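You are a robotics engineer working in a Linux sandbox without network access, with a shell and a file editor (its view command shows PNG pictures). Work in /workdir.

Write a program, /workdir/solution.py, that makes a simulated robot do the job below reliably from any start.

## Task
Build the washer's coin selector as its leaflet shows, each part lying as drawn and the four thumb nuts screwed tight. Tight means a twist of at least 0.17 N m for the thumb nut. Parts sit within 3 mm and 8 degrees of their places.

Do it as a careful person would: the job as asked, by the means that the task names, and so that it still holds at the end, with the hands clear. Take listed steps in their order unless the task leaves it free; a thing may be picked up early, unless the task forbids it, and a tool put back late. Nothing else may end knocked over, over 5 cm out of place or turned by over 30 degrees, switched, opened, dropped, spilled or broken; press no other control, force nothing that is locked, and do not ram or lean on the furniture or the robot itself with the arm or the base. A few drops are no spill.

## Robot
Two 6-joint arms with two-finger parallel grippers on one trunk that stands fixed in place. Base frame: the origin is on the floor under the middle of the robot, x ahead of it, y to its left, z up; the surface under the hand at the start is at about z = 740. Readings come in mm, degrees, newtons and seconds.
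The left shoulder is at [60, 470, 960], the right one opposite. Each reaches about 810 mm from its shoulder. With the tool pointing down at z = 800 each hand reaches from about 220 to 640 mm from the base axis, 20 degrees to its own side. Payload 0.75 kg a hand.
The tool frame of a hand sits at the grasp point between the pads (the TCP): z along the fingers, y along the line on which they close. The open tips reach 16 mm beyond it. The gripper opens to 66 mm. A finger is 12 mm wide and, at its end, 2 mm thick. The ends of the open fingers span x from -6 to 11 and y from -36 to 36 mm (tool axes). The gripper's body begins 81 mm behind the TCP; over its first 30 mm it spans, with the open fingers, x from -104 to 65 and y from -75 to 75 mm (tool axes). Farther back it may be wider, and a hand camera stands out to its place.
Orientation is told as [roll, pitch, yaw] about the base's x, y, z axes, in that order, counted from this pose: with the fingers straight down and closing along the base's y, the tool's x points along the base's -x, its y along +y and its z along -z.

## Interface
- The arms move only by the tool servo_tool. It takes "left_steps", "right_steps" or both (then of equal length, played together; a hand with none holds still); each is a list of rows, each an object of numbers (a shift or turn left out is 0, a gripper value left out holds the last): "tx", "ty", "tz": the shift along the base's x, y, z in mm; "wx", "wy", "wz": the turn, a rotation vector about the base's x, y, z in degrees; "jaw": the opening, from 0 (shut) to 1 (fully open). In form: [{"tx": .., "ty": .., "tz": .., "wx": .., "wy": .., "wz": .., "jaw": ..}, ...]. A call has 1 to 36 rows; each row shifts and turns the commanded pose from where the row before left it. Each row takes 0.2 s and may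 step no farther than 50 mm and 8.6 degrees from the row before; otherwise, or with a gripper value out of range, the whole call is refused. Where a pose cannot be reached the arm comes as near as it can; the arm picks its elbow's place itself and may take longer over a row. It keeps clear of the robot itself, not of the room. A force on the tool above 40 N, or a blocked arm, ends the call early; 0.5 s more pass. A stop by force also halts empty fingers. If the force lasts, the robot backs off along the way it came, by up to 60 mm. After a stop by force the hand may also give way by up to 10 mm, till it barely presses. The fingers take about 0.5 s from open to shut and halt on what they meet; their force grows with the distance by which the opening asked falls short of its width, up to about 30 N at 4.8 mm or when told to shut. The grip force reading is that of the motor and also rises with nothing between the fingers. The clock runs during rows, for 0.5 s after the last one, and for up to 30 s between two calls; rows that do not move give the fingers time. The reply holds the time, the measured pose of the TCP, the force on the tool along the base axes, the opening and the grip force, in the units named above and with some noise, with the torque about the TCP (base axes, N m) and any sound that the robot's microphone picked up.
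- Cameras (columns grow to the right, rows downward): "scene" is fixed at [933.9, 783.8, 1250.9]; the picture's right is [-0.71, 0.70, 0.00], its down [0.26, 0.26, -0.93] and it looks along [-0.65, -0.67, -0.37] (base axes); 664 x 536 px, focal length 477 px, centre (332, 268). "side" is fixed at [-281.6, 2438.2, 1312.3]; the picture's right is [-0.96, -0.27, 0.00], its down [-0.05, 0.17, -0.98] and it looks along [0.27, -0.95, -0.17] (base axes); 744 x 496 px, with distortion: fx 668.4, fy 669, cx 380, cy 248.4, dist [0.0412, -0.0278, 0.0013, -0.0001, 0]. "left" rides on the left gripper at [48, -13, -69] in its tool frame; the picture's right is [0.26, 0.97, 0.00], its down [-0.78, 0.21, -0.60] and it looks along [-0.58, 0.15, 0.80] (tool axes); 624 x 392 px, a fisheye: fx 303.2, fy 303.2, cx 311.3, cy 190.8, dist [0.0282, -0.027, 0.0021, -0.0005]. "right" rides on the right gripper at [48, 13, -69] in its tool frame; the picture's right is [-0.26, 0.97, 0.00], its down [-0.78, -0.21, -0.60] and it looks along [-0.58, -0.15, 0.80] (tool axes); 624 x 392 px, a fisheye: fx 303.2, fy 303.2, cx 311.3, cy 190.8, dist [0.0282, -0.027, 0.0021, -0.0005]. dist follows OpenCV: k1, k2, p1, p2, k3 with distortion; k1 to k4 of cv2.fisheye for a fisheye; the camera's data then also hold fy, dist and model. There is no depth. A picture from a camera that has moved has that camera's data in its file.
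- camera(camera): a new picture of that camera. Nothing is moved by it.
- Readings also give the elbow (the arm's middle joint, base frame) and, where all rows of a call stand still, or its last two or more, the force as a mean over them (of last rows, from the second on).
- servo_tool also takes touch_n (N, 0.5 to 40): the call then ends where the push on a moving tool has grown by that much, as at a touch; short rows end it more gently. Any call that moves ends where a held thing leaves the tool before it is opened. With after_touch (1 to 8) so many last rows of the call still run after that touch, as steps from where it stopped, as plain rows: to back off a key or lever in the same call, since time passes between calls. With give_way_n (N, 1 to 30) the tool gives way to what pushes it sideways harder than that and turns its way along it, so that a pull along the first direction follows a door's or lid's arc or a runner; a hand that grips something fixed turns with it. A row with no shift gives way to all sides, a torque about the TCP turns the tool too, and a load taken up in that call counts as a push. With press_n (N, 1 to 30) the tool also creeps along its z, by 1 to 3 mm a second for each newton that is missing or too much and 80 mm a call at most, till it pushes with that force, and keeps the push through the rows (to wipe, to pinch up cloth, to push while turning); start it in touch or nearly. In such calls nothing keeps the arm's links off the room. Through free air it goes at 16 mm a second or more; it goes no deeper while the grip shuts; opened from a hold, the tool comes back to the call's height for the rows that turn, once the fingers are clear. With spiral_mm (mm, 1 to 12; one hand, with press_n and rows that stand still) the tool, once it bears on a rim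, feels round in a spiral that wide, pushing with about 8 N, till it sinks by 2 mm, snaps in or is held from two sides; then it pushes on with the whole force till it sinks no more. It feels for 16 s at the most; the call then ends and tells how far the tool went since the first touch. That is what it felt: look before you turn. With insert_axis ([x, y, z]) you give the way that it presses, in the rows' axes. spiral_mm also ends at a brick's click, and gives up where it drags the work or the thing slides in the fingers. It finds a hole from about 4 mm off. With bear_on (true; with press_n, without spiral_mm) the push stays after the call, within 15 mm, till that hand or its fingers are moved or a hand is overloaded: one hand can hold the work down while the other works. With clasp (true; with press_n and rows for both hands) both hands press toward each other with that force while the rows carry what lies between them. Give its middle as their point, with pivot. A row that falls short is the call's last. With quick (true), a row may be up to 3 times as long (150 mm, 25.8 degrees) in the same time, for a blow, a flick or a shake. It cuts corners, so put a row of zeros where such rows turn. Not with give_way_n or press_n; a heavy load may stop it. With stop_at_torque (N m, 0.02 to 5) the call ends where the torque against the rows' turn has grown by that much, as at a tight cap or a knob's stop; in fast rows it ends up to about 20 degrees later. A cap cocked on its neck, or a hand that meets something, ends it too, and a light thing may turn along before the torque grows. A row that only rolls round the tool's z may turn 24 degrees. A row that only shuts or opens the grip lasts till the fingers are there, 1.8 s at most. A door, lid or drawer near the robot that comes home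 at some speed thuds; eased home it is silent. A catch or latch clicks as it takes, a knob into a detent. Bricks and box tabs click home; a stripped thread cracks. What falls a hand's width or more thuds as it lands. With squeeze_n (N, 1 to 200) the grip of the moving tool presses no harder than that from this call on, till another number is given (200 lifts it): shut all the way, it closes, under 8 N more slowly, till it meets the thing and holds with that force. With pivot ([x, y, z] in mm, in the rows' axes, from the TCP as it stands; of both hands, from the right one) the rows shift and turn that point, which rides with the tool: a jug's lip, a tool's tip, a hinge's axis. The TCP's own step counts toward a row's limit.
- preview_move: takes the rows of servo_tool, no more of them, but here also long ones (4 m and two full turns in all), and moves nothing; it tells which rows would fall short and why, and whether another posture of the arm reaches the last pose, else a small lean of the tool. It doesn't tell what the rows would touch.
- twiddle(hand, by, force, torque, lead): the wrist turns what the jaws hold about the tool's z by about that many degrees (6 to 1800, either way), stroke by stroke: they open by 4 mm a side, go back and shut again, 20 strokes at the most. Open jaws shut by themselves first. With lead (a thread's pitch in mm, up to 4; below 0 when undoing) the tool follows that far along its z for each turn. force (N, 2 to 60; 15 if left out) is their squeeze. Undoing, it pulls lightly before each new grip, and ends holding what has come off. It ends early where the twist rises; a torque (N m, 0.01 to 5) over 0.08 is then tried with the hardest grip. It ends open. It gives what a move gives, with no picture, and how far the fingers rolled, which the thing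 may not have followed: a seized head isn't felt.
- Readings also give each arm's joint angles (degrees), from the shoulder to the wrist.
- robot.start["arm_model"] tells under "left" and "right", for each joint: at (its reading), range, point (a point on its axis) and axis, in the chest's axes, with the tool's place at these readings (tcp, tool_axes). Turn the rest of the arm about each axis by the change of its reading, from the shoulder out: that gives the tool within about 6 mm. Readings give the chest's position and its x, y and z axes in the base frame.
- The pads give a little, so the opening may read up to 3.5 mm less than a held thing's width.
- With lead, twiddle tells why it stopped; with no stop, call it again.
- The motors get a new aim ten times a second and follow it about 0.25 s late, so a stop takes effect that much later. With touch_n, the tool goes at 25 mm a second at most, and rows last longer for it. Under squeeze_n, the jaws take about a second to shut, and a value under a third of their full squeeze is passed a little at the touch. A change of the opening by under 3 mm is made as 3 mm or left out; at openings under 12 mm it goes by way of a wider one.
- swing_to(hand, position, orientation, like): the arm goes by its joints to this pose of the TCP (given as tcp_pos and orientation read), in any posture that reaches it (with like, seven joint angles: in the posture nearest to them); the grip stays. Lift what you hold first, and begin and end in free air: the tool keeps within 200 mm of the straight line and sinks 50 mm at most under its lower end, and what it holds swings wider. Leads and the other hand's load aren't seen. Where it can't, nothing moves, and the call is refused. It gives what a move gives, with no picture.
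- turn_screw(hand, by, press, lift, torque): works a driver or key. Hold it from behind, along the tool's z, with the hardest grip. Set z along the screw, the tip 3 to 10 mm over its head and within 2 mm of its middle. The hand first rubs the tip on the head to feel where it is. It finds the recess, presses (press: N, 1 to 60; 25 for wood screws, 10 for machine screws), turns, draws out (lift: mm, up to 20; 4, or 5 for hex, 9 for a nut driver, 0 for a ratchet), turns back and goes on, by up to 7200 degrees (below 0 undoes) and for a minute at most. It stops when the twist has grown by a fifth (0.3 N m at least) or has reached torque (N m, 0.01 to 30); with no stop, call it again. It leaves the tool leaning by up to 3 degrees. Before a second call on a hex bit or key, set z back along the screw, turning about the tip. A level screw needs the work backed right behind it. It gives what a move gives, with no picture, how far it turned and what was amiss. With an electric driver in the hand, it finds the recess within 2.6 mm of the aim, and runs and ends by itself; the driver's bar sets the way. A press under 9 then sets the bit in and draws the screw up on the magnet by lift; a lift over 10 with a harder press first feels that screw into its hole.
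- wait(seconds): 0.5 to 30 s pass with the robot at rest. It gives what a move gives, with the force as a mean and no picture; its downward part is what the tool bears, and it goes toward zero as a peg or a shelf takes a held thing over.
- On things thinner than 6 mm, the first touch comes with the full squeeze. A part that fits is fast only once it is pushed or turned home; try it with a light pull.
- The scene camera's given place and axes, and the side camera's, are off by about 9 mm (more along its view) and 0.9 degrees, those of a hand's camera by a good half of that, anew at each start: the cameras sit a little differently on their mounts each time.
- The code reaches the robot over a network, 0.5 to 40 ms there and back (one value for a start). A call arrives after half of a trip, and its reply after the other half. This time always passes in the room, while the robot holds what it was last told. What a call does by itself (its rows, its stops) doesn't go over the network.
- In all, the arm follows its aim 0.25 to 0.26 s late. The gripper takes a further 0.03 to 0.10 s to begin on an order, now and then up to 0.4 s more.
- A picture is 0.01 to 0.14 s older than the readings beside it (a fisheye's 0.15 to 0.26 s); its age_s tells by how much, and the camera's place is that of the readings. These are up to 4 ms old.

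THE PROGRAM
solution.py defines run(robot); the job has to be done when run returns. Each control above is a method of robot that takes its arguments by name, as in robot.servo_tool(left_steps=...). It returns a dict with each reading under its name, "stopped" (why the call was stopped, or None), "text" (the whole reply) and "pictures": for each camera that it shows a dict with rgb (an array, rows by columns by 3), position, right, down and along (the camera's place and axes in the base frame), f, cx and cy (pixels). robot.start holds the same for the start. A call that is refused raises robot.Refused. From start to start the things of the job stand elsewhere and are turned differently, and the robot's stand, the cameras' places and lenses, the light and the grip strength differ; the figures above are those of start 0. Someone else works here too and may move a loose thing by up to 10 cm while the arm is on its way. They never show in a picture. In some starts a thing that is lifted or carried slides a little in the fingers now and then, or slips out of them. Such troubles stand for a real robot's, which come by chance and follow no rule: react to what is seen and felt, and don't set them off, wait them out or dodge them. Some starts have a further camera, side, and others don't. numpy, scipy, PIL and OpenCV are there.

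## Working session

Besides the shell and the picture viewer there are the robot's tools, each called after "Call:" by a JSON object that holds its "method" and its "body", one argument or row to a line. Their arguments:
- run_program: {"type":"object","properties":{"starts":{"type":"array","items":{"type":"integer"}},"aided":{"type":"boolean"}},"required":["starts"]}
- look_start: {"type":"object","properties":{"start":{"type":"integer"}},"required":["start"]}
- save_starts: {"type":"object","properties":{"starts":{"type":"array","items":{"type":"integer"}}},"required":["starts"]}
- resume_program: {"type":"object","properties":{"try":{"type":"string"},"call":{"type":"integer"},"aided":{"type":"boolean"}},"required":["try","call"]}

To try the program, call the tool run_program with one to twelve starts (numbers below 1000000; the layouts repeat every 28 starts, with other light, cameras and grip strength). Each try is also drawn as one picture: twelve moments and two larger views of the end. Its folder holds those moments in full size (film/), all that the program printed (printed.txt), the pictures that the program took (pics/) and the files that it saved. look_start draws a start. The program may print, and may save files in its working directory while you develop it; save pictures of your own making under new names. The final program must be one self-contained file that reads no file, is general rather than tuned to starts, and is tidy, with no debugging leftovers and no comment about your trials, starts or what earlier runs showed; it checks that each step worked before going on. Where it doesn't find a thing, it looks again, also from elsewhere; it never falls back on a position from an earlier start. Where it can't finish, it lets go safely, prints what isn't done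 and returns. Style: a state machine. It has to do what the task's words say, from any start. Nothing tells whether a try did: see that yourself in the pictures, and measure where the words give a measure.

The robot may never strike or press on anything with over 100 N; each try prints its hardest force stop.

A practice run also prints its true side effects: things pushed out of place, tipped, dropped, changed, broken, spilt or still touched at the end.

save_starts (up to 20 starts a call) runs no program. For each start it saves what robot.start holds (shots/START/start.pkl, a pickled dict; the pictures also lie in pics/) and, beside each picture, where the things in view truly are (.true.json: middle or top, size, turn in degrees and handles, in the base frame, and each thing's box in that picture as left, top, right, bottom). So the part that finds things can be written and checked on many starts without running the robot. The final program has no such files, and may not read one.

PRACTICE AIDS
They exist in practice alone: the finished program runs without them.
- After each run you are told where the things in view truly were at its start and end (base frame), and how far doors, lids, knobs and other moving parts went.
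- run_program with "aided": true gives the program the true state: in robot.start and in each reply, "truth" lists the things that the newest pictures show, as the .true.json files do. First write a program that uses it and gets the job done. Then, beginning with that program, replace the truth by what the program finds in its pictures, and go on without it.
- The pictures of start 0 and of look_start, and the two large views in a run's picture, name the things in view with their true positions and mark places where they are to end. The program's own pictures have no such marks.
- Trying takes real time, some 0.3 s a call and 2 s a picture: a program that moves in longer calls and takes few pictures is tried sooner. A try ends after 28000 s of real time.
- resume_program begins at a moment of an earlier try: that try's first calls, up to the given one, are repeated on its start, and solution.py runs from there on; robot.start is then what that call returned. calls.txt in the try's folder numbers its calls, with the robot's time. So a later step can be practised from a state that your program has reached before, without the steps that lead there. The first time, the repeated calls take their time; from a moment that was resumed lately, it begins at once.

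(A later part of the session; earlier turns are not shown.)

```bash
cd /workdir && cat src/a_geometry.py src/b_models.py
```

```text
"""Builds the washer's coin selector as its leaflet shows.

Lengths are in mm and angles in degrees. A pose is a 4 x 4 matrix.
"""
import os
from functools import lru_cache

os.environ.setdefault("OPENBLAS_NUM_THREADS", "1")

import cv2
import numpy as np
from scipy.optimize import linear_sum_assignment
from scipy.spatial import ConvexHull
from scipy.spatial.transform import Rotation

# ------------------------------------------------------------------------------------------------ poses

EX, EY, EZ = np.eye(3)
TOOL_DOWN = np.diag([-1.0, 1.0, -1.0])


def unit(v):
    v = np.asarray(v, float)
    return v / np.maximum(np.linalg.norm(v, axis=-1, keepdims=True), 1e-9)


def spin(vector):
    """Rotation matrix of a rotation vector in degrees."""
    return cv2.Rodrigues(np.radians(np.asarray(vector, float)))[0]


def spin_vector(R):
    return Rotation.from_matrix(R).as_rotvec(degrees=True)


def angle(a, b):
    return float(np.degrees(np.arccos(np.clip(unit(a) @ unit(b), -1, 1))))


def heading(v):
    return float(np.degrees(np.arctan2(v[1], v[0])))


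def wrap(degrees):
    return (degrees + 180) % 360 - 180


def pose(R=np.eye(3), t=(0, 0, 0)):
    T = np.eye(4)
    T[:3, :3], T[:3, 3] = R, t
    return T


def inverse(T):
    return pose(T[:3, :3].T, -T[:3, :3].T @ T[:3, 3])


def carry(T, points):
    return np.asarray(points, float) @ T[:3, :3].T + T[:3, 3]


def shifted(T, offset):
    return pose(T[:3, :3], T[:3, 3] + offset)


def turned(T, vector, about):
    R = spin(vector)
    return pose(R @ T[:3, :3], R @ (T[:3, 3] - about) + about)


def nudged(T, step):
    """T after a step of three turns about its own origin and three shifts."""
    return pose(spin(step[:3]) @ T[:3, :3], T[:3, 3] + step[3:])


def step_between(A, B):
    """The step with which nudged() takes A to B."""
    return np.r_[spin_vector(B[:3, :3] @ A[:3, :3].T), B[:3, 3] - A[:3, 3]]


def lever(offset):
    """The matrix that turns a step of a body about one point into the same step about the point `offset` away."""
    A = np.eye(6)
    A[3:, :3] = np.radians(np.cross(np.eye(3), offset)).T
    return A


def aligning(a, b):
    """The smallest rotation that takes direction a to direction b."""
    axis = np.cross(a, b)
    if np.linalg.norm(axis) < 1e-6:
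        axis = np.cross(a, EY if abs(a[1]) < 0.9 else EX)
    return spin(unit(axis) * angle(a, b))


def stiffness(turn_sd, shift_sd, axes=np.eye(3)):
    """Weights of a pose prior whose standard deviations are given along the columns of axes."""
    W = np.zeros((6, 6))
    W[:3, :3] = axes.T / np.broadcast_to(turn_sd, 3)[:, None]
    W[3:, 3:] = axes.T / np.broadcast_to(shift_sd, 3)[:, None]
    return W


# ------------------------------------------------------------------------------------------------ shapes

class Solid:
    """A convex body, kept as its corners and its bounding planes."""

    def __init__(self, corners):
        self.corners = np.asarray(corners, float)
        self.planes = np.unique(ConvexHull(self.corners).equations.round(4), axis=0)
        self.middle = (self.corners.min(0) + self.corners.max(0)) / 2
        self.reach = np.linalg.norm(self.corners - self.middle, axis=1).max()

    def distance(self, points):
        """Distance from the surface, negative inside; too small beside corners."""
        return (points @ self.planes[:, :3].T + self.planes[:, 3]).max(-1)

    def hides(self, eye, points, margin):
        start = self.planes[:, :3] @ eye + self.planes[:, 3] - margin
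        slope = (points - eye) @ self.planes[:, :3].T
        cut = -start / np.where(np.abs(slope) < 1e-9, 1e-9, slope)
        enter = np.where(slope < 0, cut, 0).max(1)
        leave = np.where(slope >= 0, cut, 1).min(1)
        return np.maximum(enter, 0) < np.minimum(leave, 1)


def edge_samples(a, b, n1, n2, radius, spacing):
    """Rows of (corner point, tangent, the two faces' normals, rounding radius, side) along a straight edge."""
    a, b = np.asarray(a, float), np.asarray(b, float)
    count = max(1, int(np.linalg.norm(b - a) / spacing))
    share = (np.arange(count) + 0.75) / (count + 0.5)
    rest = np.r_[unit(b - a), n1, n2, radius, 0]
    return np.c_[a + share[:, None] * (b - a), np.tile(rest, (count, 1))]


def ring_samples(u, v, r, z, up, outward, radius, spacing):
    count = max(12, int(2 * np.pi * r / spacing))
    a = np.arange(count) * 2 * np.pi / count
    out = np.c_[np.cos(a), np.sin(a), 0 * a]
    return np.c_[out * r + [u, v, z], np.cross(EZ, out), np.tile(EZ * up, (count, 1)), out * outward,
                 np.full(count, radius), np.zeros(count)]


class Prism(Solid):
    """An upright prism over a convex outline that runs anticlockwise."""

    def __init__(self, outline, z0, z1, radius=0.3, spacing=2.0):
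        ring = np.c_[np.asarray(outline, float), np.zeros(len(outline))]
        super().__init__(np.r_[ring + z0 * EZ, ring + z1 * EZ])
        following = np.roll(ring, -1, 0)
        out = unit(np.cross(following - ring, EZ))
        rows = []
        for a, b, n, before in zip(ring, following, out, np.roll(out, 1, 0)):
            rows += [edge_samples(a + z1 * EZ, b + z1 * EZ, EZ, n, radius, spacing),
                     edge_samples(a + z0 * EZ, b + z0 * EZ, -EZ, n, radius, spacing),
                     edge_samples(a + z0 * EZ, a + z1 * EZ, before, n, radius, spacing)]
        self.edges = np.vstack(rows)


class Cylinder(Solid):
    def __init__(self, u, v, r, z0, z1, radius=0.3, spacing=2.0):
        a = np.arange(16) * np.pi / 8
        ring = np.c_[u + r * np.cos(a), v + r * np.sin(a), 0 * a]
        super().__init__(np.r_[ring + z0 * EZ, ring + z1 * EZ])
        flank = edge_samples([u, v, z0], [u, v, z1], 0 * EZ, 0 * EZ, r, spacing)
        side = np.eye(14)[13]
        self.edges = np.vstack([ring_samples(u, v, r, z1, 1, 1, radius, spacing),
                                ring_samples(u, v, r, z0, -1, 1, radius, spacing), flank + side, flank - side])


def rectangle(u, v, width, depth):
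    return np.array([[-1, -1], [1, -1], [1, 1], [-1, 1]]) * [width / 2, depth / 2] + [u, v]


def block(u, v, width, depth, z0, z1, **style):
    return Prism(rectangle(u, v, width, depth), z0, z1, **style)


def bore(u, v, diameter, z0, z1):
    """The two rims of a through hole."""
    return np.r_[ring_samples(u, v, diameter / 2, z1, 1, -1, 0.2, 1.3),
                 ring_samples(u, v, diameter / 2, z0, -1, -1, 0.2, 1.3)]


def painted(outline, z, spacing=2.5):
    """The border of a flat mark on a top face."""
    ring = np.c_[outline, np.full(len(outline), z)]
    return np.vstack([edge_samples(a, b, EZ, EZ, 0, spacing) for a, b in zip(ring, np.roll(ring, -1, 0))])


class Shape:
    """A rigid thing made of convex solids, with the edges by which it is found in pictures."""

    def __init__(self, solids, marks=(), plain=()):
        self.solids = list(solids) + list(plain)
        rows = []
        for solid in solids:
            E = solid.edges
            probes = [E[:, :3] + 0.3 * (E[:, 6:9] - E[:, 9:12]), E[:, :3] + 0.3 * (E[:, 9:12] - E[:, 6:9])]
            buried = np.zeros(len(E), bool)
            for other in self.solids:
                if other is not solid:
                    buried |= (other.distance(probes[1]) < 0) | (other.distance(E[:, :3]) < -0.1)
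            rows.append(E[~buried])
        self.edges = np.vstack(rows + list(marks) + [np.zeros((0, 14))])
        self.corners = np.vstack([solid.corners for solid in self.solids] or [self.edges[:, :3]])
        self.reach = np.linalg.norm(self.corners, axis=1).max()

    def distance(self, points):
        return np.min([solid.distance(points) for solid in self.solids], axis=0)

    def hides(self, eye, points, margin=0.0):
        hidden = np.zeros(len(points), bool)
        way = unit(points - eye)
        for solid in self.solids:
            offset = solid.middle - eye
            near = offset @ offset - (way @ offset) ** 2 < (solid.reach + margin + 0.1) ** 2
            near &= ~hidden
            if near.any():
                hidden[near] = solid.hides(eye, points[near], margin)
        return hidden

    def outline(self, eye):
        """For an eye in the shape's frame: each edge sample's seen point, its outward direction where it is a
        silhouette (else zero), and whether the shape itself leaves it visible."""
        E = self.edges
        corner, tangent, n1, n2, radius, side = E[:, :3], E[:, 3:6], E[:, 6:9], E[:, 9:12], E[:, 12:13], E[:, 13]
        to_eye = unit(eye - corner)
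        sees1, sees2 = (n1 * to_eye).sum(1) > 0, (n2 * to_eye).sum(1) > 0
        across = unit(np.cross(tangent, to_eye))
        across *= np.where(side != 0, side, np.sign((across * (n1 + n2)).sum(1)))[:, None]
        silhouette = (sees1 != sees2) | (side != 0)
        centre = corner - radius * (n1 + n2) / np.maximum(1 + (n1 * n2).sum(1, keepdims=True), 0.2)
        points = centre + radius * np.where(silhouette[:, None], across, unit(n1 + n2))
        probe = np.where((side != 0)[:, None], points + 0.1 * across, corner + 0.1 * (n1 + n2))
        visible = sees1 | sees2 | (side != 0)
        visible[visible] = ~self.hides(eye, probe[visible])
        return points, across * silhouette[:, None], visible




# ------------------------------------------------------------------------------------------------ the kit

TABLE, MAT, PLATE_TOP = 740.0, 751.0, 761.0
MAT_SIDES = np.array([[-440.0, -215.0], [478.0, 125.0]])
STUDS = [(-83, 53), (83, 53), (-83, -53), (83, -53)]
STUD_TOP, COVER_TOP, PIN_TOP, POCKET_TOP = 35.0, 20.0, 11.0, 4.0
WEDGE = np.array([(-13, -12), (13, -12), (0, 12)], float)


def seat(u, v, w, turn=0.0):
    """A pose on the plate, whose frame has u to the right, v away from the robot and w up from its top face."""
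    return pose(spin(turn * EZ), (u, v, w))


class Grip:
    """A way to hold a part: the fingers close along `across` on the point `middle`, `width` apart."""

    def __init__(self, middle, across, width, loose=False):
        self.middle, self.across, self.width, self.loose = np.array(middle, float), unit(across), width, loose


class Kind:
    """A sort of part. Its frame lies in the middle of its box, with z up as it sits in the selector.

    `twins` are the turns that leave it looking the same; a round part may also be turned freely about z.
    `catch` is the height of the pins or walls that take it."""

    def __init__(self, name, tints, shape, seats, catch, grips, twins=(), is_round=False, holes=()):
        self.name, self.tints, self.shape, self.seats, self.catch = name, tints, shape, seats, catch
        self.grips, self.is_round, self.holes = grips, is_round, holes
        self.twins = [np.eye(4)] + [pose(spin(turn)) for turn in twins]
        self.half_height = -shape.corners[:, 2].min()


def drilled(solids, holes, diameter=5.7, z0=-7.0, z1=7.0):
    return Shape(solids, [bore(u, v, diameter, z0, z1) for u, v in holes])


def round_grips(diameter, length=None, height=0.0):
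    grips = [Grip((0, 0, height), EX, diameter)]
    return grips + [Grip((0, 0, 0), EZ, length)] if length else grips


FLIP, HALF_TURNS = [180 * EX], [180 * EZ, 180 * EX, 180 * EY]
ROLLER = Kind("roller", "pale", drilled([Cylinder(0, 0, 9, -7, 7, 0.6)], [(0, 0)]), [seat(34, 30, 7)], PIN_TOP,
              round_grips(18), FLIP, True, [(0, 0)])
SHORT_RAMP = Kind("short ramp", "orange yellow", drilled([block(0, 0, 48, 12, -7, 7, radius=0.4)], [(-15, 0), (15, 0)]),
                  [seat(38, -12, 7, 18)], PIN_TOP,
                  [Grip((0, 0, 0), EY, 12), Grip((0, 0, 0), EX, 48), Grip((0, 0, 0), EZ, 14)], HALF_TURNS,
                  holes=[(-15, 0), (15, 0)])
LONG_RAMP = Kind("long ramp", "yellow orange", drilled([block(0, 0, 68, 12, -7, 7, radius=0.2)], [(-24, 0), (24, 0)]),
                 [seat(-33, 28, 7, -14)], PIN_TOP, [Grip((0, 0, 0), EY, 12), Grip((0, 0, 0), EZ, 14)], HALF_TURNS,
                 holes=[(-24, 0), (24, 0)])
ANVIL = Kind("anvil", "pale dark orange", Shape([block(0, 0, 14, 22, -7, 7, radius=0.8)]), [seat(82, 12, 7)],
             POCKET_TOP, [Grip((0, 0, 0), EX, 14), Grip((0, 0, 0), EY, 22), Grip((0, 0, 0), EZ, 14)], HALF_TURNS)
MAGNET = Kind("magnet", "dark", Shape([Cylinder(0, 0, 8, -7, 7, 1.0)]), [seat(6, 53, 7)], POCKET_TOP,
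              round_grips(16), FLIP, True)
PARTING_WEDGE = Kind("wedge", "red", Shape([Prism(WEDGE, -7, 7, 0.2)]), [seat(0, -47, 7)], POCKET_TOP,
                     [Grip((0, 0, 0), EY, 24), Grip((0, -3, 0), EZ, 14)], [180 * EY])
SWITCH = Kind("switch", "dark", drilled([block(0, -1.5, 30, 16, -7, 7, radius=0.4), block(-8, 8, 6, 3, -3, 3)],
                                        [(-9, -1.5), (9, -1.5)]), [seat(46, -44.5, 7)], PIN_TOP,
              [Grip((0, -1.5, 0), EX, 30), Grip((5, -1.5, 0), EY, 16), Grip((0, -1.5, 0), EZ, 14)],
              holes=[(-9, -1.5), (9, -1.5)])
LEVER = Kind("lever", "green", drilled([Cylinder(21, 0, 8, -7, 7, 0.4), block(-2, 0, 44, 8, -7, 7, radius=0.4),
                                        block(-26, 0, 6, 20, -7, 7, radius=1.0)], [(21, 0)]),
             [seat(-87, -8, 7)], PIN_TOP,
             [Grip((6, 0, 0), EY, 8), Grip((0, 0, 0), EX, 58), Grip((0, 0, 0), EZ, 14)], FLIP, holes=[(21, 0)])
CRADLE = Kind("cradle", "blue", drilled([Cylinder(-10, -4.5, 8, -7, 7, 0.4), block(4, -4.5, 28, 8, -7, 7, radius=0.4),
                                         block(-10, 4, 8, 17, -7, 7, radius=0.4)], [(-10, -4.5)]),
              [seat(-23, -13.5, 7)], PIN_TOP,
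              [Grip((7, -4.5, 0), EY, 8), Grip((0, -4.5, 0), EX, 36), Grip((-10, 2, 0), EY, 25),
               Grip((-6, -4.5, 0), EZ, 14)], holes=[(-10, -4.5)])
SPACER = Kind("spacer", "yellow", drilled([Cylinder(0, 0, 7, -8, 8, 0.6)], [(0, 0)], 6.8, -8.0, 8.0),
              [seat(u, v, 8) for u, v in STUDS], STUD_TOP, round_grips(14), FLIP, True, [(0, 0)])
NUT = Kind("nut", "yellow orange",
           drilled([Cylinder(0, 0, 12.4, -2.4, 6.5, 1.2), Cylinder(0, 0, 6.5, -6.5, -2.4)], [(0, 0)], 5.5, -6.5, 6.5),
           [seat(u, v, COVER_TOP + 6.5) for u, v in STUDS], STUD_TOP, round_grips(25, height=2.0), (), True, [(0, 0)])
COVER = Kind("cover", "dark",
             Shape([block(0, 0, 50, 12, -7, 11, radius=0.8)],
                   [painted(rectangle(0, 0, 194, 134), -7.2, 7.0)]
                   + [ring_samples(u, v, 3.75, -7.2, 1, -1, 0, 2.0) for u, v in STUDS]),
             [seat(0, 0, 27)], STUD_TOP, [Grip((0, 0, 4), EY, 12), Grip((0, 0, 4), EX, 50)], [180 * EZ], holes=STUDS)
COVER.half_height = 11.0
LEAFLET_STEPS = [[ROLLER, SHORT_RAMP, LONG_RAMP], [ANVIL, MAGNET, PARTING_WEDGE], [SWITCH, LEVER, CRADLE],
                 [SPACER], [COVER], [NUT]]
KINDS = [kind for step in LEAFLET_STEPS for kind in step]


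def pocket(inner, outer):
    """The rims and feet of a pocket's wall."""
    rows = []
    for outline, sign in ((inner, -1), (outer, 1)):
        ring = np.c_[outline, np.zeros(len(outline))]
        for a, b in zip(ring, np.roll(ring, -1, 0)):
            n = sign * unit(np.cross(b - a, EZ))
            rows += [edge_samples(a + POCKET_TOP * EZ, b + POCKET_TOP * EZ, EZ, n, 0, 2.7),
                     edge_samples(a, b, n, n, 0, 2.7)]
    return np.vstack(rows)


def widened(outline, by):
    along = unit(np.roll(outline, -1, 0) - outline)
    out = along[:, ::-1] * [1, -1]
    before = np.roll(out, 1, 0)
    return outline + by * (out + before) / (1 + (out * before).sum(1, keepdims=True))


def base_plate():
    """The plate's shape, and the solids on it that the fingers have to keep clear of."""
    fine = dict(radius=0.05, spacing=2.3)
    solids = [Cylinder(u, v, 3, 14.8, STUD_TOP, 1.7, 2.7) for u, v in STUDS]
    solids += [Cylinder(u, v, 2.9, 0, 15.8, **fine) for u, v in STUDS]
    for kind in (ROLLER, SHORT_RAMP, LONG_RAMP, SWITCH, LEVER, CRADLE):
        solids += [Cylinder(*carry(kind.seats[0], [u, v, 0])[:2], 2.5, 0, 9.9, **fine) for u, v in kind.holes]
    solids += [block(u, v + side * 6.3, 5.8, 2.2, 0, 4, **fine) for u, v in ((-11, -18), (-90, -8)) for side in (1, -1)]
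    solids += [block(-47.4 + side * 15, 63.4, 3, 6.8, 0, 7.8, **fine) for side in (1, -1)]
    around = np.arange(20) * np.pi / 10
    pockets = [rectangle(82, 12, 14, 22), 8 * np.c_[np.cos(around), np.sin(around)] + (6, 53), WEDGE + (0, -47)]
    marks = [pocket(widened(outline, 0.55), widened(outline, 2.65)) for outline in pockets]
    marks += [painted(rectangle(*label), 0, 2.7) for label in ((-47.4, 62.2, 26.6, 8.3), (-45, -61, 30, 8), (45, -61, 30, 8))]
    slab = block(0, 0, 193.6, 133.9, -10.3, -0.15, radius=3.3, spacing=5.3)
    return Shape(solids + [slab], marks), solids + [slab] + [Prism(widened(p, 2.65), 0, POCKET_TOP) for p in pockets]


PLATE, PLATE_SOLIDS = base_plate()

# ------------------------------------------------------------------------------------------------ the gripper

FULL_OPENING = 66.0
FINGER_NEAR_EDGE = np.array([(8.41, 1.88, 16), (19.64, 25.79, -40)])
FINGER_FAR_EDGE = np.array([(-1.31, 0.03, 16), (-26.33, 6.79, -55)])
FINGER_TIP_EDGE = np.array([(-1.2, 0.02, 15.65), (8.3, 0.14, 15.92)])


def on_finger(points, side, opening):
    return (np.array(points, float) + [0, opening / 2, 0]) * [1, side, 1]


@lru_cache(maxsize=None)
def fingers(opening):
    """Both fingers in the tool's frame, each as a blade and the thick root behind it."""
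    blade = [*FINGER_NEAR_EDGE, *FINGER_FAR_EDGE, (8.4, 0, 16), (-1.3, 2, 16), (19.6, 5, -40), (-26, 22, -55)]
    root = [(x, y, z) for y in (6, 26) for x, z in ((20, -38), (26, -48), (26, -58), (10, -85), (-38, -85), (-26, -55))]
    return Shape([], plain=[Solid(on_finger(part, side, opening)) for side in (1, -1) for part in (blade, root)])


def finger_edges(opening):
    """The straight edges of the fingers that a hand camera sees against the room."""
    marks = []
    for side in (1, -1):
        for (a, b), spacing in ((FINGER_NEAR_EDGE, 2.4), (FINGER_FAR_EDGE, 2.8), (FINGER_TIP_EDGE, 1.2)):
            marks.append(edge_samples(*on_finger([a + 0.05 * (b - a), a + 0.85 * (b - a)], side, opening), EX, EX, 0, spacing))
    return Shape([], marks)
```

```bash
cd /workdir && cat src/c_vision.py src/d_arm.py
```

```text
# ------------------------------------------------------------------------------------------------ pictures

class Picture:
    """A picture of a hand camera. `camera` is its pose; `blockers` lists (shape, pose, margin) that may hide things."""

    BINS = 8

    def __init__(self, data, camera, blockers=()):
        self.rgb = data["rgb"]
        self.camera, self.blockers = camera, list(blockers)
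        self.focal = np.array([data["f"], data.get("fy", data["f"])])
        self.centre = np.array([data["cx"], data["cy"]])
        self.dist = np.asarray(data["dist"], float)[:4]
        self.size = np.array(self.rgb.shape[1::-1])
        self.smooth = cv2.GaussianBlur(self.rgb.astype(np.float32), (0, 0), 0.7)
        steps = np.linalg.norm(self.smooth[2::3, ::3] - self.smooth[:-2:3, ::3], axis=2) / 2
        self.faint = max(2.0, 2.5 * float(np.percentile(steps[steps > 0], 35)))
        self._responses = None

    @property
    def eye(self):
        return self.camera[:3, 3]

    def _stretch(self, theta):
        t, k = theta * theta, self.dist
        return 1 + t * (k[0] + t * (k[1] + t * (k[2] + t * k[3])))

    def project(self, points):
        c = (points - self.eye) @ self.camera[:3, :3]
        r = np.maximum(np.hypot(c[..., 0], c[..., 1]), 1e-9)
        theta = np.minimum(np.arctan2(r, c[..., 2]), 1.5)
        return self.centre + self.focal * c[..., :2] * (theta * self._stretch(theta) / r)[..., None]

    def rays(self, pixels):
        xy = (np.asarray(pixels, float) - self.centre) / self.focal
        r = np.maximum(np.linalg.norm(xy, axis=-1, keepdims=True), 1e-9)
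        theta = r
        for _ in range(6):
            theta = r / self._stretch(theta)
        return np.concatenate([xy * np.sin(theta) / r, np.cos(theta)], -1) @ self.camera[:3, :3].T

    def onto(self, pixels, z):
        """Where the pixels' rays meet the level plane at height z."""
        way = self.rays(pixels)
        return self.eye + way * (z - self.eye[2]) / np.minimum(way[..., 2:], -0.02)

    def inside(self, pixels, border=4):
        lit = np.linalg.norm(pixels - self.centre, axis=-1) < 0.52 * self.size[0] - border
        return lit & (pixels >= border).all(-1) & (pixels < self.size - 1 - border).all(-1)

    def shows(self, points, pixels=None):
        seen = self.inside(self.project(points) if pixels is None else pixels)
        for shape, T, margin in self.blockers:
            if seen.any():
                back = inverse(T)
                seen[seen] = ~shape.hides(carry(back, self.eye), carry(back, points[seen]), margin)
        return seen

    def colours(self, pixels):
        grid = np.asarray(pixels, np.float32).reshape(-1, np.shape(pixels)[-2], 2)
        found = cv2.remap(self.smooth, grid, None, cv2.INTER_LINEAR, borderMode=cv2.BORDER_REPLICATE)
        return found.reshape(np.shape(pixels)[:-1] + (3,))

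    def responses(self):
        """For each of BINS directions, how clearly an edge runs across that direction within a pixel or so."""
        if self._responses is None:
            image = cv2.GaussianBlur(self.smooth, (0, 0), 0.7)
            gx, gy = (cv2.Sobel(image, cv2.CV_32F, dx, 1 - dx, scale=0.125) for dx in (1, 0))
            xx, yy, xy = (gx * gx).sum(2), (gy * gy).sum(2), (gx * gy).sum(2)
            power = np.sqrt((xx - yy) ** 2 + 4 * xy ** 2) + 1e-6
            strength = power / (power + self.faint ** 2)
            crest = strength * np.sqrt(power / cv2.dilate(power, np.ones((5, 5))))
            maps = []
            for k in range(self.BINS):
                double = 2 * np.pi * k / self.BINS
                along = np.maximum(((xx - yy) * np.cos(double) + 2 * xy * np.sin(double)) / power, 0)
                maps.append(cv2.dilate((crest * along * along).astype(np.float32), np.ones((3, 3))))
            self._responses = np.array(maps)
        return self._responses

    def trace(self, shape, T):
        """The visible edge samples of a shape: points, pixels, normals (outward on silhouettes), silhouette flags."""
        points, outward, visible = shape.outline(carry(inverse(T), self.eye))
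        points = carry(T, points[visible])
        pixels = self.project(points)
        seen = self.shows(points, pixels)
        points, pixels, outward = points[seen], pixels[seen], outward[visible][seen] @ T[:3, :3].T
        along = self.project(points + 0.2 * shape.edges[visible, 3:6][seen] @ T[:3, :3].T) - pixels
        normals = unit(along[:, ::-1] * [-1, 1])
        flip = ((self.project(points + 0.2 * outward) - pixels) * normals).sum(1) < 0
        normals[flip] *= -1
        return points, pixels, normals, outward.any(1)

    def nearest_edges(self, pixels, normals, span):
        """Along each normal, the offset of the likeliest edge within span pixels, and how clear it is (0 to 1)."""
        s = np.arange(-span - 1, span + 1.01, 0.5)
        grid = pixels[:, None] + s[None, :, None] * normals[:, None]
        side = normals[:, None, ::-1] * [-1.2, 1.2]
        before, middle, after = (self.colours(grid + k * side) for k in (-1, 0, 1))
        profile = (before + middle + after) / 3
        slope = np.linalg.norm(profile[:, 2:] - profile[:, :-2], axis=2)
        lengthwise = np.linalg.norm(after - before, axis=2)[:, 2:-2] / 2.4
        peak, s = slope[:, 1:-1], s[2:-2]
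        clear = peak ** 2 / (peak ** 2 + self.faint ** 2 + 4 * lengthwise ** 2)
        clear *= (peak >= slope[:, :-2]) & (peak > slope[:, 2:])
        worth = clear * np.sqrt(peak / (peak.max(1, keepdims=True) + 1e-6)) * np.exp(-2 * (s / span) ** 2)
        i, j = np.arange(len(pixels)), worth.argmax(1)
        a, b, c = slope[i, j], slope[i, j + 1], slope[i, j + 2]
        return s[j] + np.clip(0.25 * (a - c) / np.minimum(a - 2 * b + c, -1e-6), -0.3, 0.3), clear[i, j]

    def best_shift(self, shape, T, span):
        """Slides the shape's edges over the picture by up to span pixels. Returns the best score and pose."""
        _, pixels, normals, _ = self.trace(shape, T)
        if len(pixels) < 12:
            return 0.0, T
        every = max(1, len(pixels) // 90)
        bins = np.round(np.arctan2(normals[:, 1], normals[:, 0]) * self.BINS / np.pi).astype(int) % self.BINS
        steps = np.arange(-span, span + 1, 1 if span <= 8 else 2)
        u, v = (np.clip(pixels[::every, k, None].round().astype(int) + steps, 0, self.size[k] - 1) for k in (0, 1))
        scores = self.responses()[bins[::every, None, None], v[:, :, None], u[:, None, :]].mean(0)
        row, column = np.unravel_index(scores.argmax(), scores.shape)
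        middle = pixels.mean(0)
        old, new = self.rays([middle, middle + [steps[column], steps[row]]])
        return float(scores[row, column]), shifted(T, (new - old) * np.linalg.norm(T[:3, 3] - self.eye))


class Fit:
    """A fitted pose with the share of its edges that the pictures confirm, their count, and its covariance."""

    def __init__(self, T, score=0.0, count=0, covariance=np.eye(6) * 1e4):
        self.T, self.score, self.count, self.covariance = T, score, count, covariance


def fit_pose(shape, pictures, T, weights, spans=(6, 4, 3, 2), expected=None):
    """Draws the shape's edges onto those of the pictures, held by a prior of the given weights about `expected`."""
    expected = T if expected is None else expected
    prior = weights.T @ weights
    result = Fit(T)
    for span in spans:
        seen = []
        for picture in pictures:
            points, pixels, normals, silhouette = picture.trace(shape, T)
            if len(points) >= 6:
                offsets, clear = picture.nearest_edges(pixels, normals, span)
                slopes = np.stack([((picture.project(points + 0.05 * e) - pixels) * normals).sum(1) / 0.05
                                   for e in np.eye(3)], 1)
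                J = np.c_[np.radians(np.cross(points - T[:3, 3], slopes)), slopes]
                seen.append((J, offsets, clear, np.where(silhouette, 1.0, 0.5)))
        if not seen:
            return Fit(T)
        J, offsets, clear, worth = (np.concatenate(column) for column in zip(*seen))
        noise = 0.4 * np.sqrt(max(1.0, len(J) / 40))
        off_prior, step = step_between(expected, T), np.zeros(6)
        for scale in (span / 2, span / 3, span / 4):
            w = worth * clear / (1 + ((offsets - J @ step) / max(scale, 0.6)) ** 2) / noise ** 2
            information = J.T @ (J * w[:, None]) + prior
            step = np.linalg.solve(information, J.T @ (w * offsets) - prior @ off_prior)
        T = nudged(T, step)
        agree = clear * np.exp(-0.5 * ((offsets - J @ step) / 0.9) ** 2)
        result = Fit(T, float(agree @ worth / worth.sum()), len(J), np.linalg.inv(information))
    return result




# ------------------------------------------------------------------------------------------------ the arms

UPPER_ARM, FOREARM, HAND = 305.94, 300.0, 199.7
HAND_TO_TOOL = np.array([[0, 0, 1], [0, 1, 0], [-1, 0, 0]], float)


def hinge(axis, radians):
    c, s = np.cos(radians), np.sin(radians)
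    i, j = (axis + 1) % 3, (axis + 2) % 3
    R = np.zeros(np.shape(radians) + (3, 3))
    R[..., axis, axis], R[..., i, i], R[..., j, j], R[..., j, i], R[..., i, j] = 1, c, c, s, -s
    return R


def forward(shoulder, joints):
    """The tool's pose and the step that it makes per degree of each joint.

    The joints are: the arm's heading, the upper arm's dip below level, the elbow's bend, and the wrist's roll,
    pitch and second roll."""
    R, point, axes, points = np.eye(3), np.array(shoulder, float), [], []
    for axis, turn, length in zip((2, 1, 1, 0, 1, 0), np.radians(joints), (0, UPPER_ARM, FOREARM, 0, HAND, 0)):
        axes.append(R[:, axis])
        points.append(point)
        R = R @ hinge(axis, turn)
        point = point + length * R[:, 0]
    axes = np.array(axes)
    return pose(R @ HAND_TO_TOOL, point), np.c_[axes, np.radians(np.cross(axes, point - np.array(points)))].T


def backward(shoulder, T):
    """The joints for one pose or a stack of poses. Out of reach, the elbow's bend is zero."""
    wrist = T[..., :3, 3] - HAND * T[..., :3, 2] - shoulder
    x, y, z = np.moveaxis(wrist, -1, 0)
    bend = np.arccos(np.clip((x * x + y * y + z * z - UPPER_ARM ** 2 - FOREARM ** 2) / (2 * UPPER_ARM * FOREARM), -1, 1))
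    dip = -np.arctan2(z, np.hypot(x, y)) - np.arctan2(FOREARM * np.sin(bend), UPPER_ARM + FOREARM * np.cos(bend))
    swing = np.arctan2(y, x)
    N = hinge(1, -dip - bend) @ hinge(2, -swing) @ T[..., :3, :3] @ HAND_TO_TOOL.T
    return np.degrees(np.stack([swing, dip, bend, np.arctan2(N[..., 1, 0], -N[..., 2, 0]),
                                np.arccos(np.clip(N[..., 0, 0], -1, 1)), np.arctan2(N[..., 0, 1], N[..., 0, 2])], -1))


def reading_pose(reply, side):
    turn = Rotation.from_euler("xyz", reply[side + "_orientation"], degrees=True).as_matrix()
    return pose(turn @ TOOL_DOWN, reply[side + "_tcp_pos"])


def camera_pose(data):
    return pose(Rotation.from_matrix(np.array([data["right"], data["down"], data["along"]]).T).as_matrix(), data["position"])


class Arm:
    """One arm with its gripper and camera. Poses are those of the true fingers, as far as they are calibrated.

    Each joint sticks until its command leads it by its `slack`; `wound` tells, from -1 to 1, where in that dead
    band the command lies, and each move is aimed so as to take the slack up."""

    SAG = np.array([0.0, -1.3, -0.3, 0.0, 0.0, 0.0])
    ROW_MM, ROW_DEGREES, ROWS = 45.0, 8.0, 36

    def __init__(self, robot, side):
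        self.robot, self.side = robot, side
        self.sign = 1 if side == "left" else -1
        self.shoulder = np.array([60.0, 470.0 * self.sign, 960.0])
        self.offsets, self.flange = np.zeros(6), np.eye(4)
        self.given_mount = inverse(reading_pose(robot.start, side)) @ camera_pose(robot.start["pictures"][side])
        self.mount = self.given_mount
        self.slack, self.wound = np.array([0.15, 1.1, 0.5, 0.2, 0.2, 0.2]), np.zeros(6)
        self.held = None
        self.take_in(robot.start)

    def take_in(self, reply):
        self.reply = reply
        self.joints = backward(self.shoulder, reading_pose(reply, self.side))
        self.opening = float(reply[self.side + "_grip_width"])

    def pose_at(self, joints):
        return forward(self.shoulder, joints + self.offsets)[0] @ self.flange

    def joints_for(self, T):
        return backward(self.shoulder, T @ inverse(self.flange)) - self.offsets

    @property
    def tool(self):
        return self.pose_at(self.joints)

    def look(self, blockers=()):
        data = self.robot.camera(camera=self.side)["pictures"][self.side]
        self.joints = backward(self.shoulder, camera_pose(data) @ inverse(self.given_mount))
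        return self.picture(data, self.joints, self.opening, blockers)

    def picture(self, data, joints, opening, blockers=()):
        tool = self.pose_at(joints)
        picture = Picture(data, tool @ self.mount, [(fingers(round(opening)), tool, 1.0), *blockers])
        picture.arm, picture.data, picture.joints, picture.opening, picture.tool = self, data, joints, opening, tool
        return picture

    def rows_for(self, aims):
        """The rows that take the command through these joint values."""
        rows, last = [], forward(self.shoulder, self.joints + self.SAG + self.wound * self.slack)[0]
        for aim in aims:
            T = forward(self.shoulder, aim)[0]
            step = step_between(last, T)
            count = int(max(np.linalg.norm(step[:3]) / 8.5, np.linalg.norm(step[3:]) / 49)) + 1
            rows += [dict(zip(("wx", "wy", "wz", "tx", "ty", "tz"), (step / count).tolist())) for _ in range(count)]
            last = T
        return rows

    def aims_for(self, path):
        """The commands that bring the joints along this path, and the way each joint is wound at its end."""
        aims, last, wound = [], self.joints, self.wound
        for joints in path:
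            moves = np.abs(joints - last) > 0.03
            wound, last = np.where(moves, np.sign(joints - last), wound), np.where(moves, joints, last)
            aims.append(last + self.SAG + wound * self.slack)
        return aims, wound

    def servo(self, rows, **options):
        """Plays rows, in as many calls as they need. Returns why they were stopped, or None."""
        for first in range(0, len(rows), self.ROWS):
            self.take_in(self.robot.servo_tool(**{self.side + "_steps": rows[first:first + self.ROWS]}, **options))
            if self.reply["stopped"]:
                return self.reply["stopped"]
        return None

    def follow(self, path, opening=None, rest=1, **options):
        """Moves through free air along a path of joint readings."""
        aims, wound = self.aims_for(path)
        rows = self.rows_for(aims) + [{} for _ in range(rest)]
        if opening is not None:
            rows[0]["jaw"] = opening / FULL_OPENING
        before, was_wound = self.joints, self.wound
        stopped = self.servo(rows, **options)
        lead = (aims[-1] - self.SAG - self.joints) / self.slack
        moved = (np.abs(self.joints - before) > 0.15) | (np.abs(np.array(path) - before).max(0) > 2)
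        self.wound = np.zeros(6) if stopped else np.where(moved, np.sign(wound), np.clip(lead, -1, 1))
        turned_back = moved & (wound * was_wound < -0.9) & (len(path) < 8) & (np.abs(self.joints - before) < 6)
        if not stopped:
            self.slack *= np.where(turned_back, 1 + 0.1 * np.clip(lead * wound - 1, -1, 1), 1)
        note("follow", self.side, len(rows), "want", path[-1] - before, "miss", self.joints - path[-1], "mm", step_between(self.pose_at(path[-1]), self.tool)[3:], stopped or "")  #D
        return stopped

    def line(self, T, step_mm=15.0, start=None):
        """The joint path of a straight move to T."""
        start = self.tool if start is None else start
        step = step_between(start, T)
        count = int(max(np.linalg.norm(step[:3]) / self.ROW_DEGREES, np.linalg.norm(step[3:]) / step_mm)) + 1
        return [self.joints_for(nudged(start, step * (k + 1) / count)) for k in range(count)]

    def travel(self, T, floor, opening=None, step_mm=12.0):
        """Rises until the TCP is at the height `floor`, goes over by the joints, and comes straight down on T."""
        start = self.tool
        ends = [shifted(end, EZ * max(0.0, floor - end[2, 3])) for end in (start, T)]
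        a, b = (self.joints_for(end) for end in ends)
        span = np.abs(b - a)
        count = int(max(span[:3].max() / 4.2, span[3:].max() / 7.5, np.linalg.norm(ends[1][:3, 3] - ends[0][:3, 3]) / 40)) + 1
        path = self.line(ends[0], 20.0) if ends[0][2, 3] > start[2, 3] + 1 else []
        for k in range(count):
            between = self.pose_at(a + (b - a) * (k + 1) / count)
            path.append(self.joints_for(shifted(between, EZ * max(0.0, floor - between[2, 3]))))
        if ends[1][2, 3] > T[2, 3] + 1:
            path += self.line(T, step_mm, ends[1])
        return self.follow(path, opening)

    def settle(self, T, tolerance, tries=4):
        """Corrects the pose until the fingertips are within the tolerance of where they should be."""
        for _ in range(tries):
            if self.miss(T) < tolerance:
                break
            self.follow(self.line(T, 8.0))
        return self.miss(T) < tolerance

    def miss(self, T):
        """How far the fingertips are from their place, with an error in height counting half."""
        step = lever(14 * self.tool[:3, 2]) @ step_between(self.tool, T)
        return float(np.linalg.norm(step * [0.2, 0.2, 0.3, 1, 1, 0.5]))

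    def set_opening(self, opening, **options):
        return self.servo([{"jaw": float(np.clip(opening / FULL_OPENING, 0, 1))}], **options)

    def relax(self):
        """Makes the command agree with the arm again after the robot has felt its way by itself."""
        T = forward(self.shoulder, self.joints + self.SAG)[0]
        angles = Rotation.from_matrix(T[:3, :3] @ TOOL_DOWN).as_euler("xyz", degrees=True)
        self.take_in(self.robot.swing_to(hand=self.side, position=T[:3, 3].tolist(), orientation=angles.tolist(),
                                         like=list(self.reply[self.side + "_joint angles"])))
        self.wound = np.zeros(6)
```

```bash
cd /workdir && cat src/e_calibration.py src/f_world.py src/g_plans.py
```

```text
# ------------------------------------------------------------------------------------------------ calibration

def find_mount(arm, pictures):
    """Finds where the camera sits against the open fingers, from the mean of pictures with various backgrounds."""
    opening = pictures[0].opening
    mean = Picture({**pictures[0].data, "rgb": np.mean([p.rgb for p in pictures], axis=0)}, arm.given_mount)
    shape = finger_edges(opening)
    points, pixels, normals, _ = mean.trace(shape, np.eye(4))
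    cores = mean.project(np.array([3, opening / 2 + 3, -5]) * np.c_[np.ones(len(points)), np.sign(points[:, 1]), np.ones(len(points))])
    outward = 4 * normals * np.sign(((pixels - cores) * normals).sum(1, keepdims=True))
    steps = np.arange(-19.5, 20, 1.5)
    offsets = np.stack(np.meshgrid(steps[3:-3], steps[3:-3], steps), -1).reshape(-1, 3)
    tried = mean.project(points[None, ::2] + offsets[:, None])
    outer, inner = (np.log(mean.colours(tried + k * outward[::2]).max(-1) + 25) for k in (1, -1))
    best = offsets[np.clip(outer - inner, -0.7, 0.7).mean(1).argmax()]
    fit = fit_pose(shape, [mean], pose(t=best), stiffness(0.35, 6), (8, 6, 4, 3, 2), np.eye(4))
    note("mount", arm.side, step_between(np.eye(4), fit.T), fit.score)  #D
    if fit.score > 0.7:
        arm.mount = inverse(fit.T) @ arm.given_mount
    return fit.score > 0.7


class TopView:
    """A picture redrawn as seen from straight above, true to scale at height z. Rows run along x, columns along y."""

    def __init__(self, picture, z, mm, reach):
        centre = picture.onto(picture.centre + [0, -70], z)
        steps = np.arange(-reach, reach + mm / 2, mm)
        self.points = np.stack(np.meshgrid(centre[0] + steps, centre[1] + steps, [z], indexing="ij"), -1)[:, :, 0]
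        pixels = picture.project(self.points)
        self.rgb = picture.colours(pixels)
        self.seen = picture.inside(pixels) & ~np.take(finger_mask(picture), np.ravel_multi_index(
            np.moveaxis(pixels.round().astype(int), -1, 0)[::-1], picture.rgb.shape[:2], mode="clip"))
        self.mm = mm


def finger_mask(picture):
    """True at the pixels that the fingers cover, with a margin."""
    mask = np.zeros(picture.rgb.shape[:2], np.uint8)
    for solid in fingers(round(picture.opening)).solids:
        a, b = solid.corners[:, None, None], solid.corners[None, :, None]
        points = (a + (b - a) * np.linspace(0, 0.5, 4)[:, None]).reshape(-1, 3)
        hull = cv2.convexHull(picture.project(carry(picture.tool, points)).round().astype(np.int32))
        cv2.fillConvexPoly(mask, hull, 1)
    return cv2.dilate(mask, np.ones((9, 9))) > 0


def greenness(rgb):
    return (rgb[..., 1] - rgb[..., 0]) / (rgb[..., 1] + rgb[..., 0] + 20)


def guess_plate(picture):
    """The pose of the grey, plate-sized patch in the green mat, with a score from 0 to 1."""
    view = TopView(picture, PLATE_TOP, 4.0, 320)
    green = np.clip((greenness(view.rgb) - 0.02) / 0.06, 0, 1) * view.seen
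    grey = np.clip(3.5 - 10 * np.ptp(view.rgb, axis=2) / (view.rgb.max(2) + 20), 0, 1) * (1 - green) * view.seen
    best = (0.0, np.eye(4))
    grid = np.stack(np.meshgrid(*[np.arange(-35, 36) * view.mm] * 2, [0], indexing="ij"), -1)[:, :, 0]
    for turn in range(-110, -69, 5):
        outside = (np.abs(grid @ spin(turn * EZ))[..., :2] - [97, 67]).max(-1)
        inner, outer = (((outside > low) & (outside < low + 18)).astype(np.float32) for low in (-20, 2))
        shares = [cv2.filter2D(layer.astype(np.float32), -1, ring / ring.sum(), borderType=cv2.BORDER_CONSTANT)
                  for layer, ring in ((grey - green, inner), (green, outer))]
        score = np.minimum(*shares) + 0.5 * (shares[0] + shares[1])
        if score.max() / 2 > best[0]:
            best = (score.max() / 2, pose(spin(turn * EZ), view.points[np.unravel_index(score.argmax(), score.shape)]))
    return best


def search_plate(picture, guess, spread, tries):
    """Fits the plate from a rough guess, then from poses scattered round the best so far by `spread` mm."""
    random = np.random.default_rng(0)
    best = Fit(guess)
    for attempt in range(tries):
        scatter = random.normal(size=6) * spread * [0.3, 0.3, 0.3, 0.5, 0.5, 0.8] * (attempt > 0)
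        start = picture.best_shift(PLATE, nudged(best.T if attempt % 2 else guess, scatter), int(2 * spread))[1]
        fit = fit_pose(PLATE, [picture], start, stiffness(3, 10), (12, 8, 6, 4, 3, 2))
        best = fit if fit.score > best.score else best
        if best.score > 0.5 and attempt >= 2:
            break
    return best


class Calibration:
    """Learns the plate's pose, and how the true joints and fingers of both arms differ from their readings, from
    sightings of the plate."""

    ARM_SPREAD = [2.0] * 6 + [0.3] * 3 + [1.2] * 3
    NOISE = np.diag([0.08] * 3 + [0.25] * 3) ** 2

    def __init__(self, arms):
        self.arms, self.sightings, self.plate = arms, [], None
        self.state = np.zeros(6 + 12 * len(arms))
        self.prior = 1 / np.array([0.05, 0.05, 20, 100, 100, 1.0] + self.ARM_SPREAD * len(arms)) ** 2

    def count(self, arm):
        return sum(sighting[0] is arm for sighting in self.sightings)

    def add(self, picture, fit):
        if self.plate is None:
            self.plate = self.first_plate = pose(spin(heading(fit.T[:, 0]) * EZ), [*fit.T[:2, 3], PLATE_TOP])
        self.sightings.append((picture.arm, picture.joints, inverse(picture.tool) @ fit.T,
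                               np.linalg.inv(fit.covariance + self.NOISE)))
        for _ in range(4 if self.count(picture.arm) < 4 else 1):
            self.improve()

    def improve(self):
        information, gradient = np.diag(self.prior), self.prior * self.state
        for arm, joints, plate_in_tool, weight in self.sightings:
            flange, slopes = forward(arm.shoulder, joints + arm.offsets)
            seen = flange @ arm.flange @ plate_in_tool
            error = step_between(self.plate, seen)
            J, first = np.zeros((6, len(self.state))), 6 + 12 * self.arms.index(arm)
            J[:, :6] = -np.eye(6)
            J[:, first:first + 12] = lever(seen[:3, 3] - flange[:3, 3]) @ np.c_[slopes, np.kron(np.eye(2), flange[:3, :3])]
            if self.count(arm) > 4:
                weight = weight / (1 + error @ weight @ error / 30)
            information = information + J.T @ weight @ J
            gradient = gradient + J.T @ weight @ error
        self.state -= np.linalg.solve(information, gradient)
        self.plate = nudged(self.first_plate, self.state[:6])
        for arm, values in zip(self.arms, self.state[6:].reshape(-1, 12)):
            arm.offsets, arm.flange = values[:6], nudged(np.eye(4), values[6:])


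# ------------------------------------------------------------------------------------------------ what is where

class Thing:
    """A part at the pose T. `seat` is its pose on the plate once it has been fitted there."""

    def __init__(self, kind, T, score=0.0):
        self.kind, self.T, self.score, self.seat = kind, T, score, None


@lru_cache(maxsize=None)
def cloud_of(shape_or_solid):
    """Points all over a shape, for finding how near the gripper comes to it."""
    solids = getattr(shape_or_solid, "solids", [shape_or_solid])
    rims = [solid.edges[:, :3] for solid in solids]
    return np.vstack(rims + [(rim[::2] + solid.middle) / 2 + (rim[::2] - solid.middle) * EZ / 2 for rim, solid in zip(rims, solids)])


def sheet_cloud(width, depth, z):
    return np.stack(np.meshgrid(np.linspace(-width / 2, width / 2, 25), np.linspace(-depth / 2, depth / 2, 18), [z]), -1).reshape(-1, 3)


PLATE_CLOUD = np.vstack([cloud_of(solid) for solid in PLATE_SOLIDS])
COVER_SHEET = sheet_cloud(194, 134, -7.0)


def body_cloud(kind):
    return np.r_[cloud_of(kind.shape), COVER_SHEET] if kind is COVER else cloud_of(kind.shape)


class World:
    def __init__(self, calibration):
        self.calibration, self.things, self.fixtures = calibration, [], []

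    @property
    def plate(self):
        return self.calibration.plate

    def pose_of(self, thing):
        return thing.T if thing.seat is None else self.plate @ thing.seat

    def on_plate(self, points):
        return carry(inverse(self.plate), points)[..., :2]

    def mat_depth(self, points):
        """How far inside the mat's border the points lie."""
        uv = self.on_plate(points)
        return np.minimum(uv - MAT_SIDES[0], MAT_SIDES[1] - uv).min(-1)

    def floor(self, points, margin=0.0):
        over_plate = (np.abs(self.on_plate(points)) < np.array([97, 67]) + margin).all(-1)
        return np.where(over_plate, PLATE_TOP, np.where(self.mat_depth(points) > -margin, MAT, TABLE))

    def cloud(self, near, reach, without=None):
        """Points on everything that stands within reach of a place."""
        parts = [carry(self.plate, PLATE_CLOUD), *self.fixtures]
        parts += [carry(self.pose_of(thing), body_cloud(thing.kind)) for thing in self.things if thing is not without]
        points = np.vstack(parts)
        return points[np.linalg.norm(points[:, :2] - near[:2], axis=1) < reach]

    def blockers(self, plate=None, without=None):
        """The parts that may hide the plate, as Picture takes them."""
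        plate = self.plate if plate is None else plate
        return [(thing.kind.shape, plate @ thing.seat, 0.6) for thing in self.things
                if thing.seat is not None and thing is not without]


# ------------------------------------------------------------------------------------------------ choosing a hold

PAD = np.array([3.3, 0.0, 13.0])
HOVER = 40.0
NO_WAY = 1e3
GRIPPER_BODY = Solid([(x, y, z) for x in (-104, 65) for y in (-75, 75) for z in (-81, -150)])


def strain(arm, tools):
    """For a stack of tool poses: a cost that grows with their lean and as the arm nears its limits."""
    cost = (np.degrees(np.arccos(np.clip(-tools[..., 2, 2], -1, 1))) / 22) ** 2
    for rise in (0.0, HOVER):
        raised = tools.copy()
        raised[..., 2, 3] += rise
        _, dip, bend, roll, pitch, spin_ = np.moveaxis(arm.joints_for(raised), -1, 0)
        for margin, comfortable in ((-10.0 - dip, 6), (bend - 12, 18), (pitch - 17, 12), (120 - pitch, 8),
                                    (110 - np.abs(roll), 40), (168 - np.abs(spin_), 15)):
            cost = cost + np.where(margin < 0, NO_WAY, 1.5 * np.clip(1 - margin / comfortable, 0, 1) ** 2)
    return cost


def room(world, tool, opening, cloud):
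    """How near the gripper comes to the cloud, the floor or the leaflet behind the mat; its body counts as wider."""
    hand = fingers(round(opening))
    local = carry(inverse(tool), cloud)
    corners, body = carry(tool, hand.corners), carry(tool, GRIPPER_BODY.corners)
    behind = world.on_plate(body)[:, 1] - 165 - 0.5 * (body[:, 2] - TABLE)
    gaps = [(corners[:, 2] - world.floor(corners, 3)).min(), (body[:, 2] - world.floor(body, 40)).min() - 8, -behind.max()]
    if len(local):
        gaps += [hand.distance(local).min(), GRIPPER_BODY.distance(local).min() - 3]
    return float(min(gaps))


def crowding(gap):
    return NO_WAY if gap < 0.5 else 6 * max(0.0, 1 - gap / 4) ** 2


class Hold:
    """A grip with the tool's pose in the part's frame."""

    def __init__(self, grip, tool, cost):
        self.grip, self.tool, self.cost = grip, tool, cost


def holds_of(kind, T):
    """The ways to hold a part that lies at T: each level grip, from both sides, with several leans and depths."""
    holds, up = [], T[2, :3]
    for rank, grip in enumerate(kind.grips):
        if abs(grip.across @ up) > 0.6:
            continue
        down = unit(grip.across * (grip.across @ up) - up)
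        for across in (grip.across, -grip.across):
            for lean in range(-50, 51, 5):
                z = spin(across * lean) @ down
                R = np.c_[np.cross(across, z), across, z]
                for lift, cost in ((0.0, 0.0), (2.0, 0.4), (4.0, 1.5)):
                    holds.append(Hold(grip, pose(R, grip.middle - lift * down - R @ PAD), cost + 0.3 * rank))
    return holds


def spins_of(kind, T):
    """T, and for a round part that stands on an end the poses that look the same."""
    if kind.is_round and abs(T[2, 2]) > 0.7:
        return [T @ pose(spin(EZ * turn)) for turn in range(0, 360, 15)]
    return [T]


def rolled(tools, pivots, degrees):
    """Tool poses with their closing line tipped by `degrees` about the pivots."""
    axes = unit(np.cross(tools[..., :3, 1], EZ))
    R = Rotation.from_rotvec(axes.reshape(-1, 3) * degrees, degrees=True).as_matrix().reshape(axes.shape + (3,))
    result = tools.copy()
    result[..., :3, :3] = R @ tools[..., :3, :3]
    result[..., :3, 3] = np.einsum("...ij,...j->...i", R, tools[..., :3, 3] - pivots) + pivots
    return result


class Stance:
    """One end of a move: the part's pose, the tool's, and the opening with which the fingers come or go."""

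    def __init__(self, part, tool, roll, opening, cost):
        self.part, self.tool, self.roll, self.opening, self.cost = part, tool, roll, opening, cost


class Site:
    """The costs of all holds at one end of a move, over the part's possible poses and some tipping of the tool."""

    def __init__(self, world, arm, thing, holds, poses, rolls, roll_cost, gaps):
        self.world, self.holds, self.poses, self.rolls, self.gaps = world, holds, poses, rolls, gaps
        self.cloud = world.cloud(poses[0][:3, 3], 190, thing)
        tools = np.array(poses)[None] @ np.array([hold.tool for hold in holds])[:, None]
        pads = tools[..., :3, 3] + tools[..., :3, :3] @ PAD
        self.tools = np.stack([rolled(tools, pads, roll) for roll in rolls], 2)
        self.costs = np.full(self.tools.shape[:3], NO_WAY)
        upright = self.tools[..., 2, 2] < -0.62
        self.costs[upright] = strain(arm, self.tools[upright])
        self.costs += roll_cost * np.abs(rolls)
        self.least = self.costs.min((1, 2))

    def best(self, index, ceiling):
        """The cheapest stance for a hold once the room round the gripper is counted, if it costs under ceiling."""
        found = None
        for flat in np.argsort(self.costs[index], axis=None)[:10]:
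            variant, roll = np.unravel_index(flat, self.costs[index].shape)
            cost, tool, width = self.costs[index, variant, roll], self.tools[index, variant, roll], self.holds[index].grip.width
            for extra, gap in enumerate(self.gaps):
                if cost + 0.7 * extra >= ceiling:
                    break
                opening = min(width + gap, FULL_OPENING)
                total = cost + 0.7 * extra + crowding(room(self.world, tool, opening, self.cloud))
                if total < ceiling:
                    found, ceiling = Stance(self.poses[variant], tool, self.rolls[roll], opening, total), total
        return found


class Move:
    def __init__(self, arm, hold, pick, place):
        self.arm, self.hold, self.pick, self.place = arm, hold, pick, place
        self.cost = hold.cost + pick.cost + place.cost


def fits_part(kind, hold):
    """Whether the fingers can shut on the grip without meeting the rest of the part first."""
    return fingers(round(hold.grip.width + 2)).distance(carry(inverse(hold.tool), body_cloud(kind))).min() > 0.4


def plan_move(world, arm, thing, T, goals, ceiling=40.0):
    """The cheapest way for this arm to take the thing from T to one of the goal poses, or None."""
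    kind = thing.kind
    holds = holds_of(kind, T)
    if not holds:
        return None
    goals = [spun for goal in goals for twin in kind.twins for spun in spins_of(kind, goal @ twin)]
    tipping = [0] if kind.is_round else [0, -4, 4, -8, 8, -12, 12]
    source = Site(world, arm, thing, holds, spins_of(kind, T), tipping, 0.4, (18, 13, 9))
    target = Site(world, arm, thing, holds, goals, tipping, 1.5, (8, 5))
    least = source.least + target.least + [hold.cost for hold in holds]
    best = None
    for index in np.argsort(least)[:120]:
        hold = holds[index]
        if least[index] >= ceiling:
            break
        if fits_part(kind, hold):
            place = target.best(index, ceiling - hold.cost - source.least[index])
            pick = place and source.best(index, ceiling - hold.cost - place.cost)
            if pick:
                best = Move(arm, hold, pick, place)
                ceiling = best.cost
    return best
```

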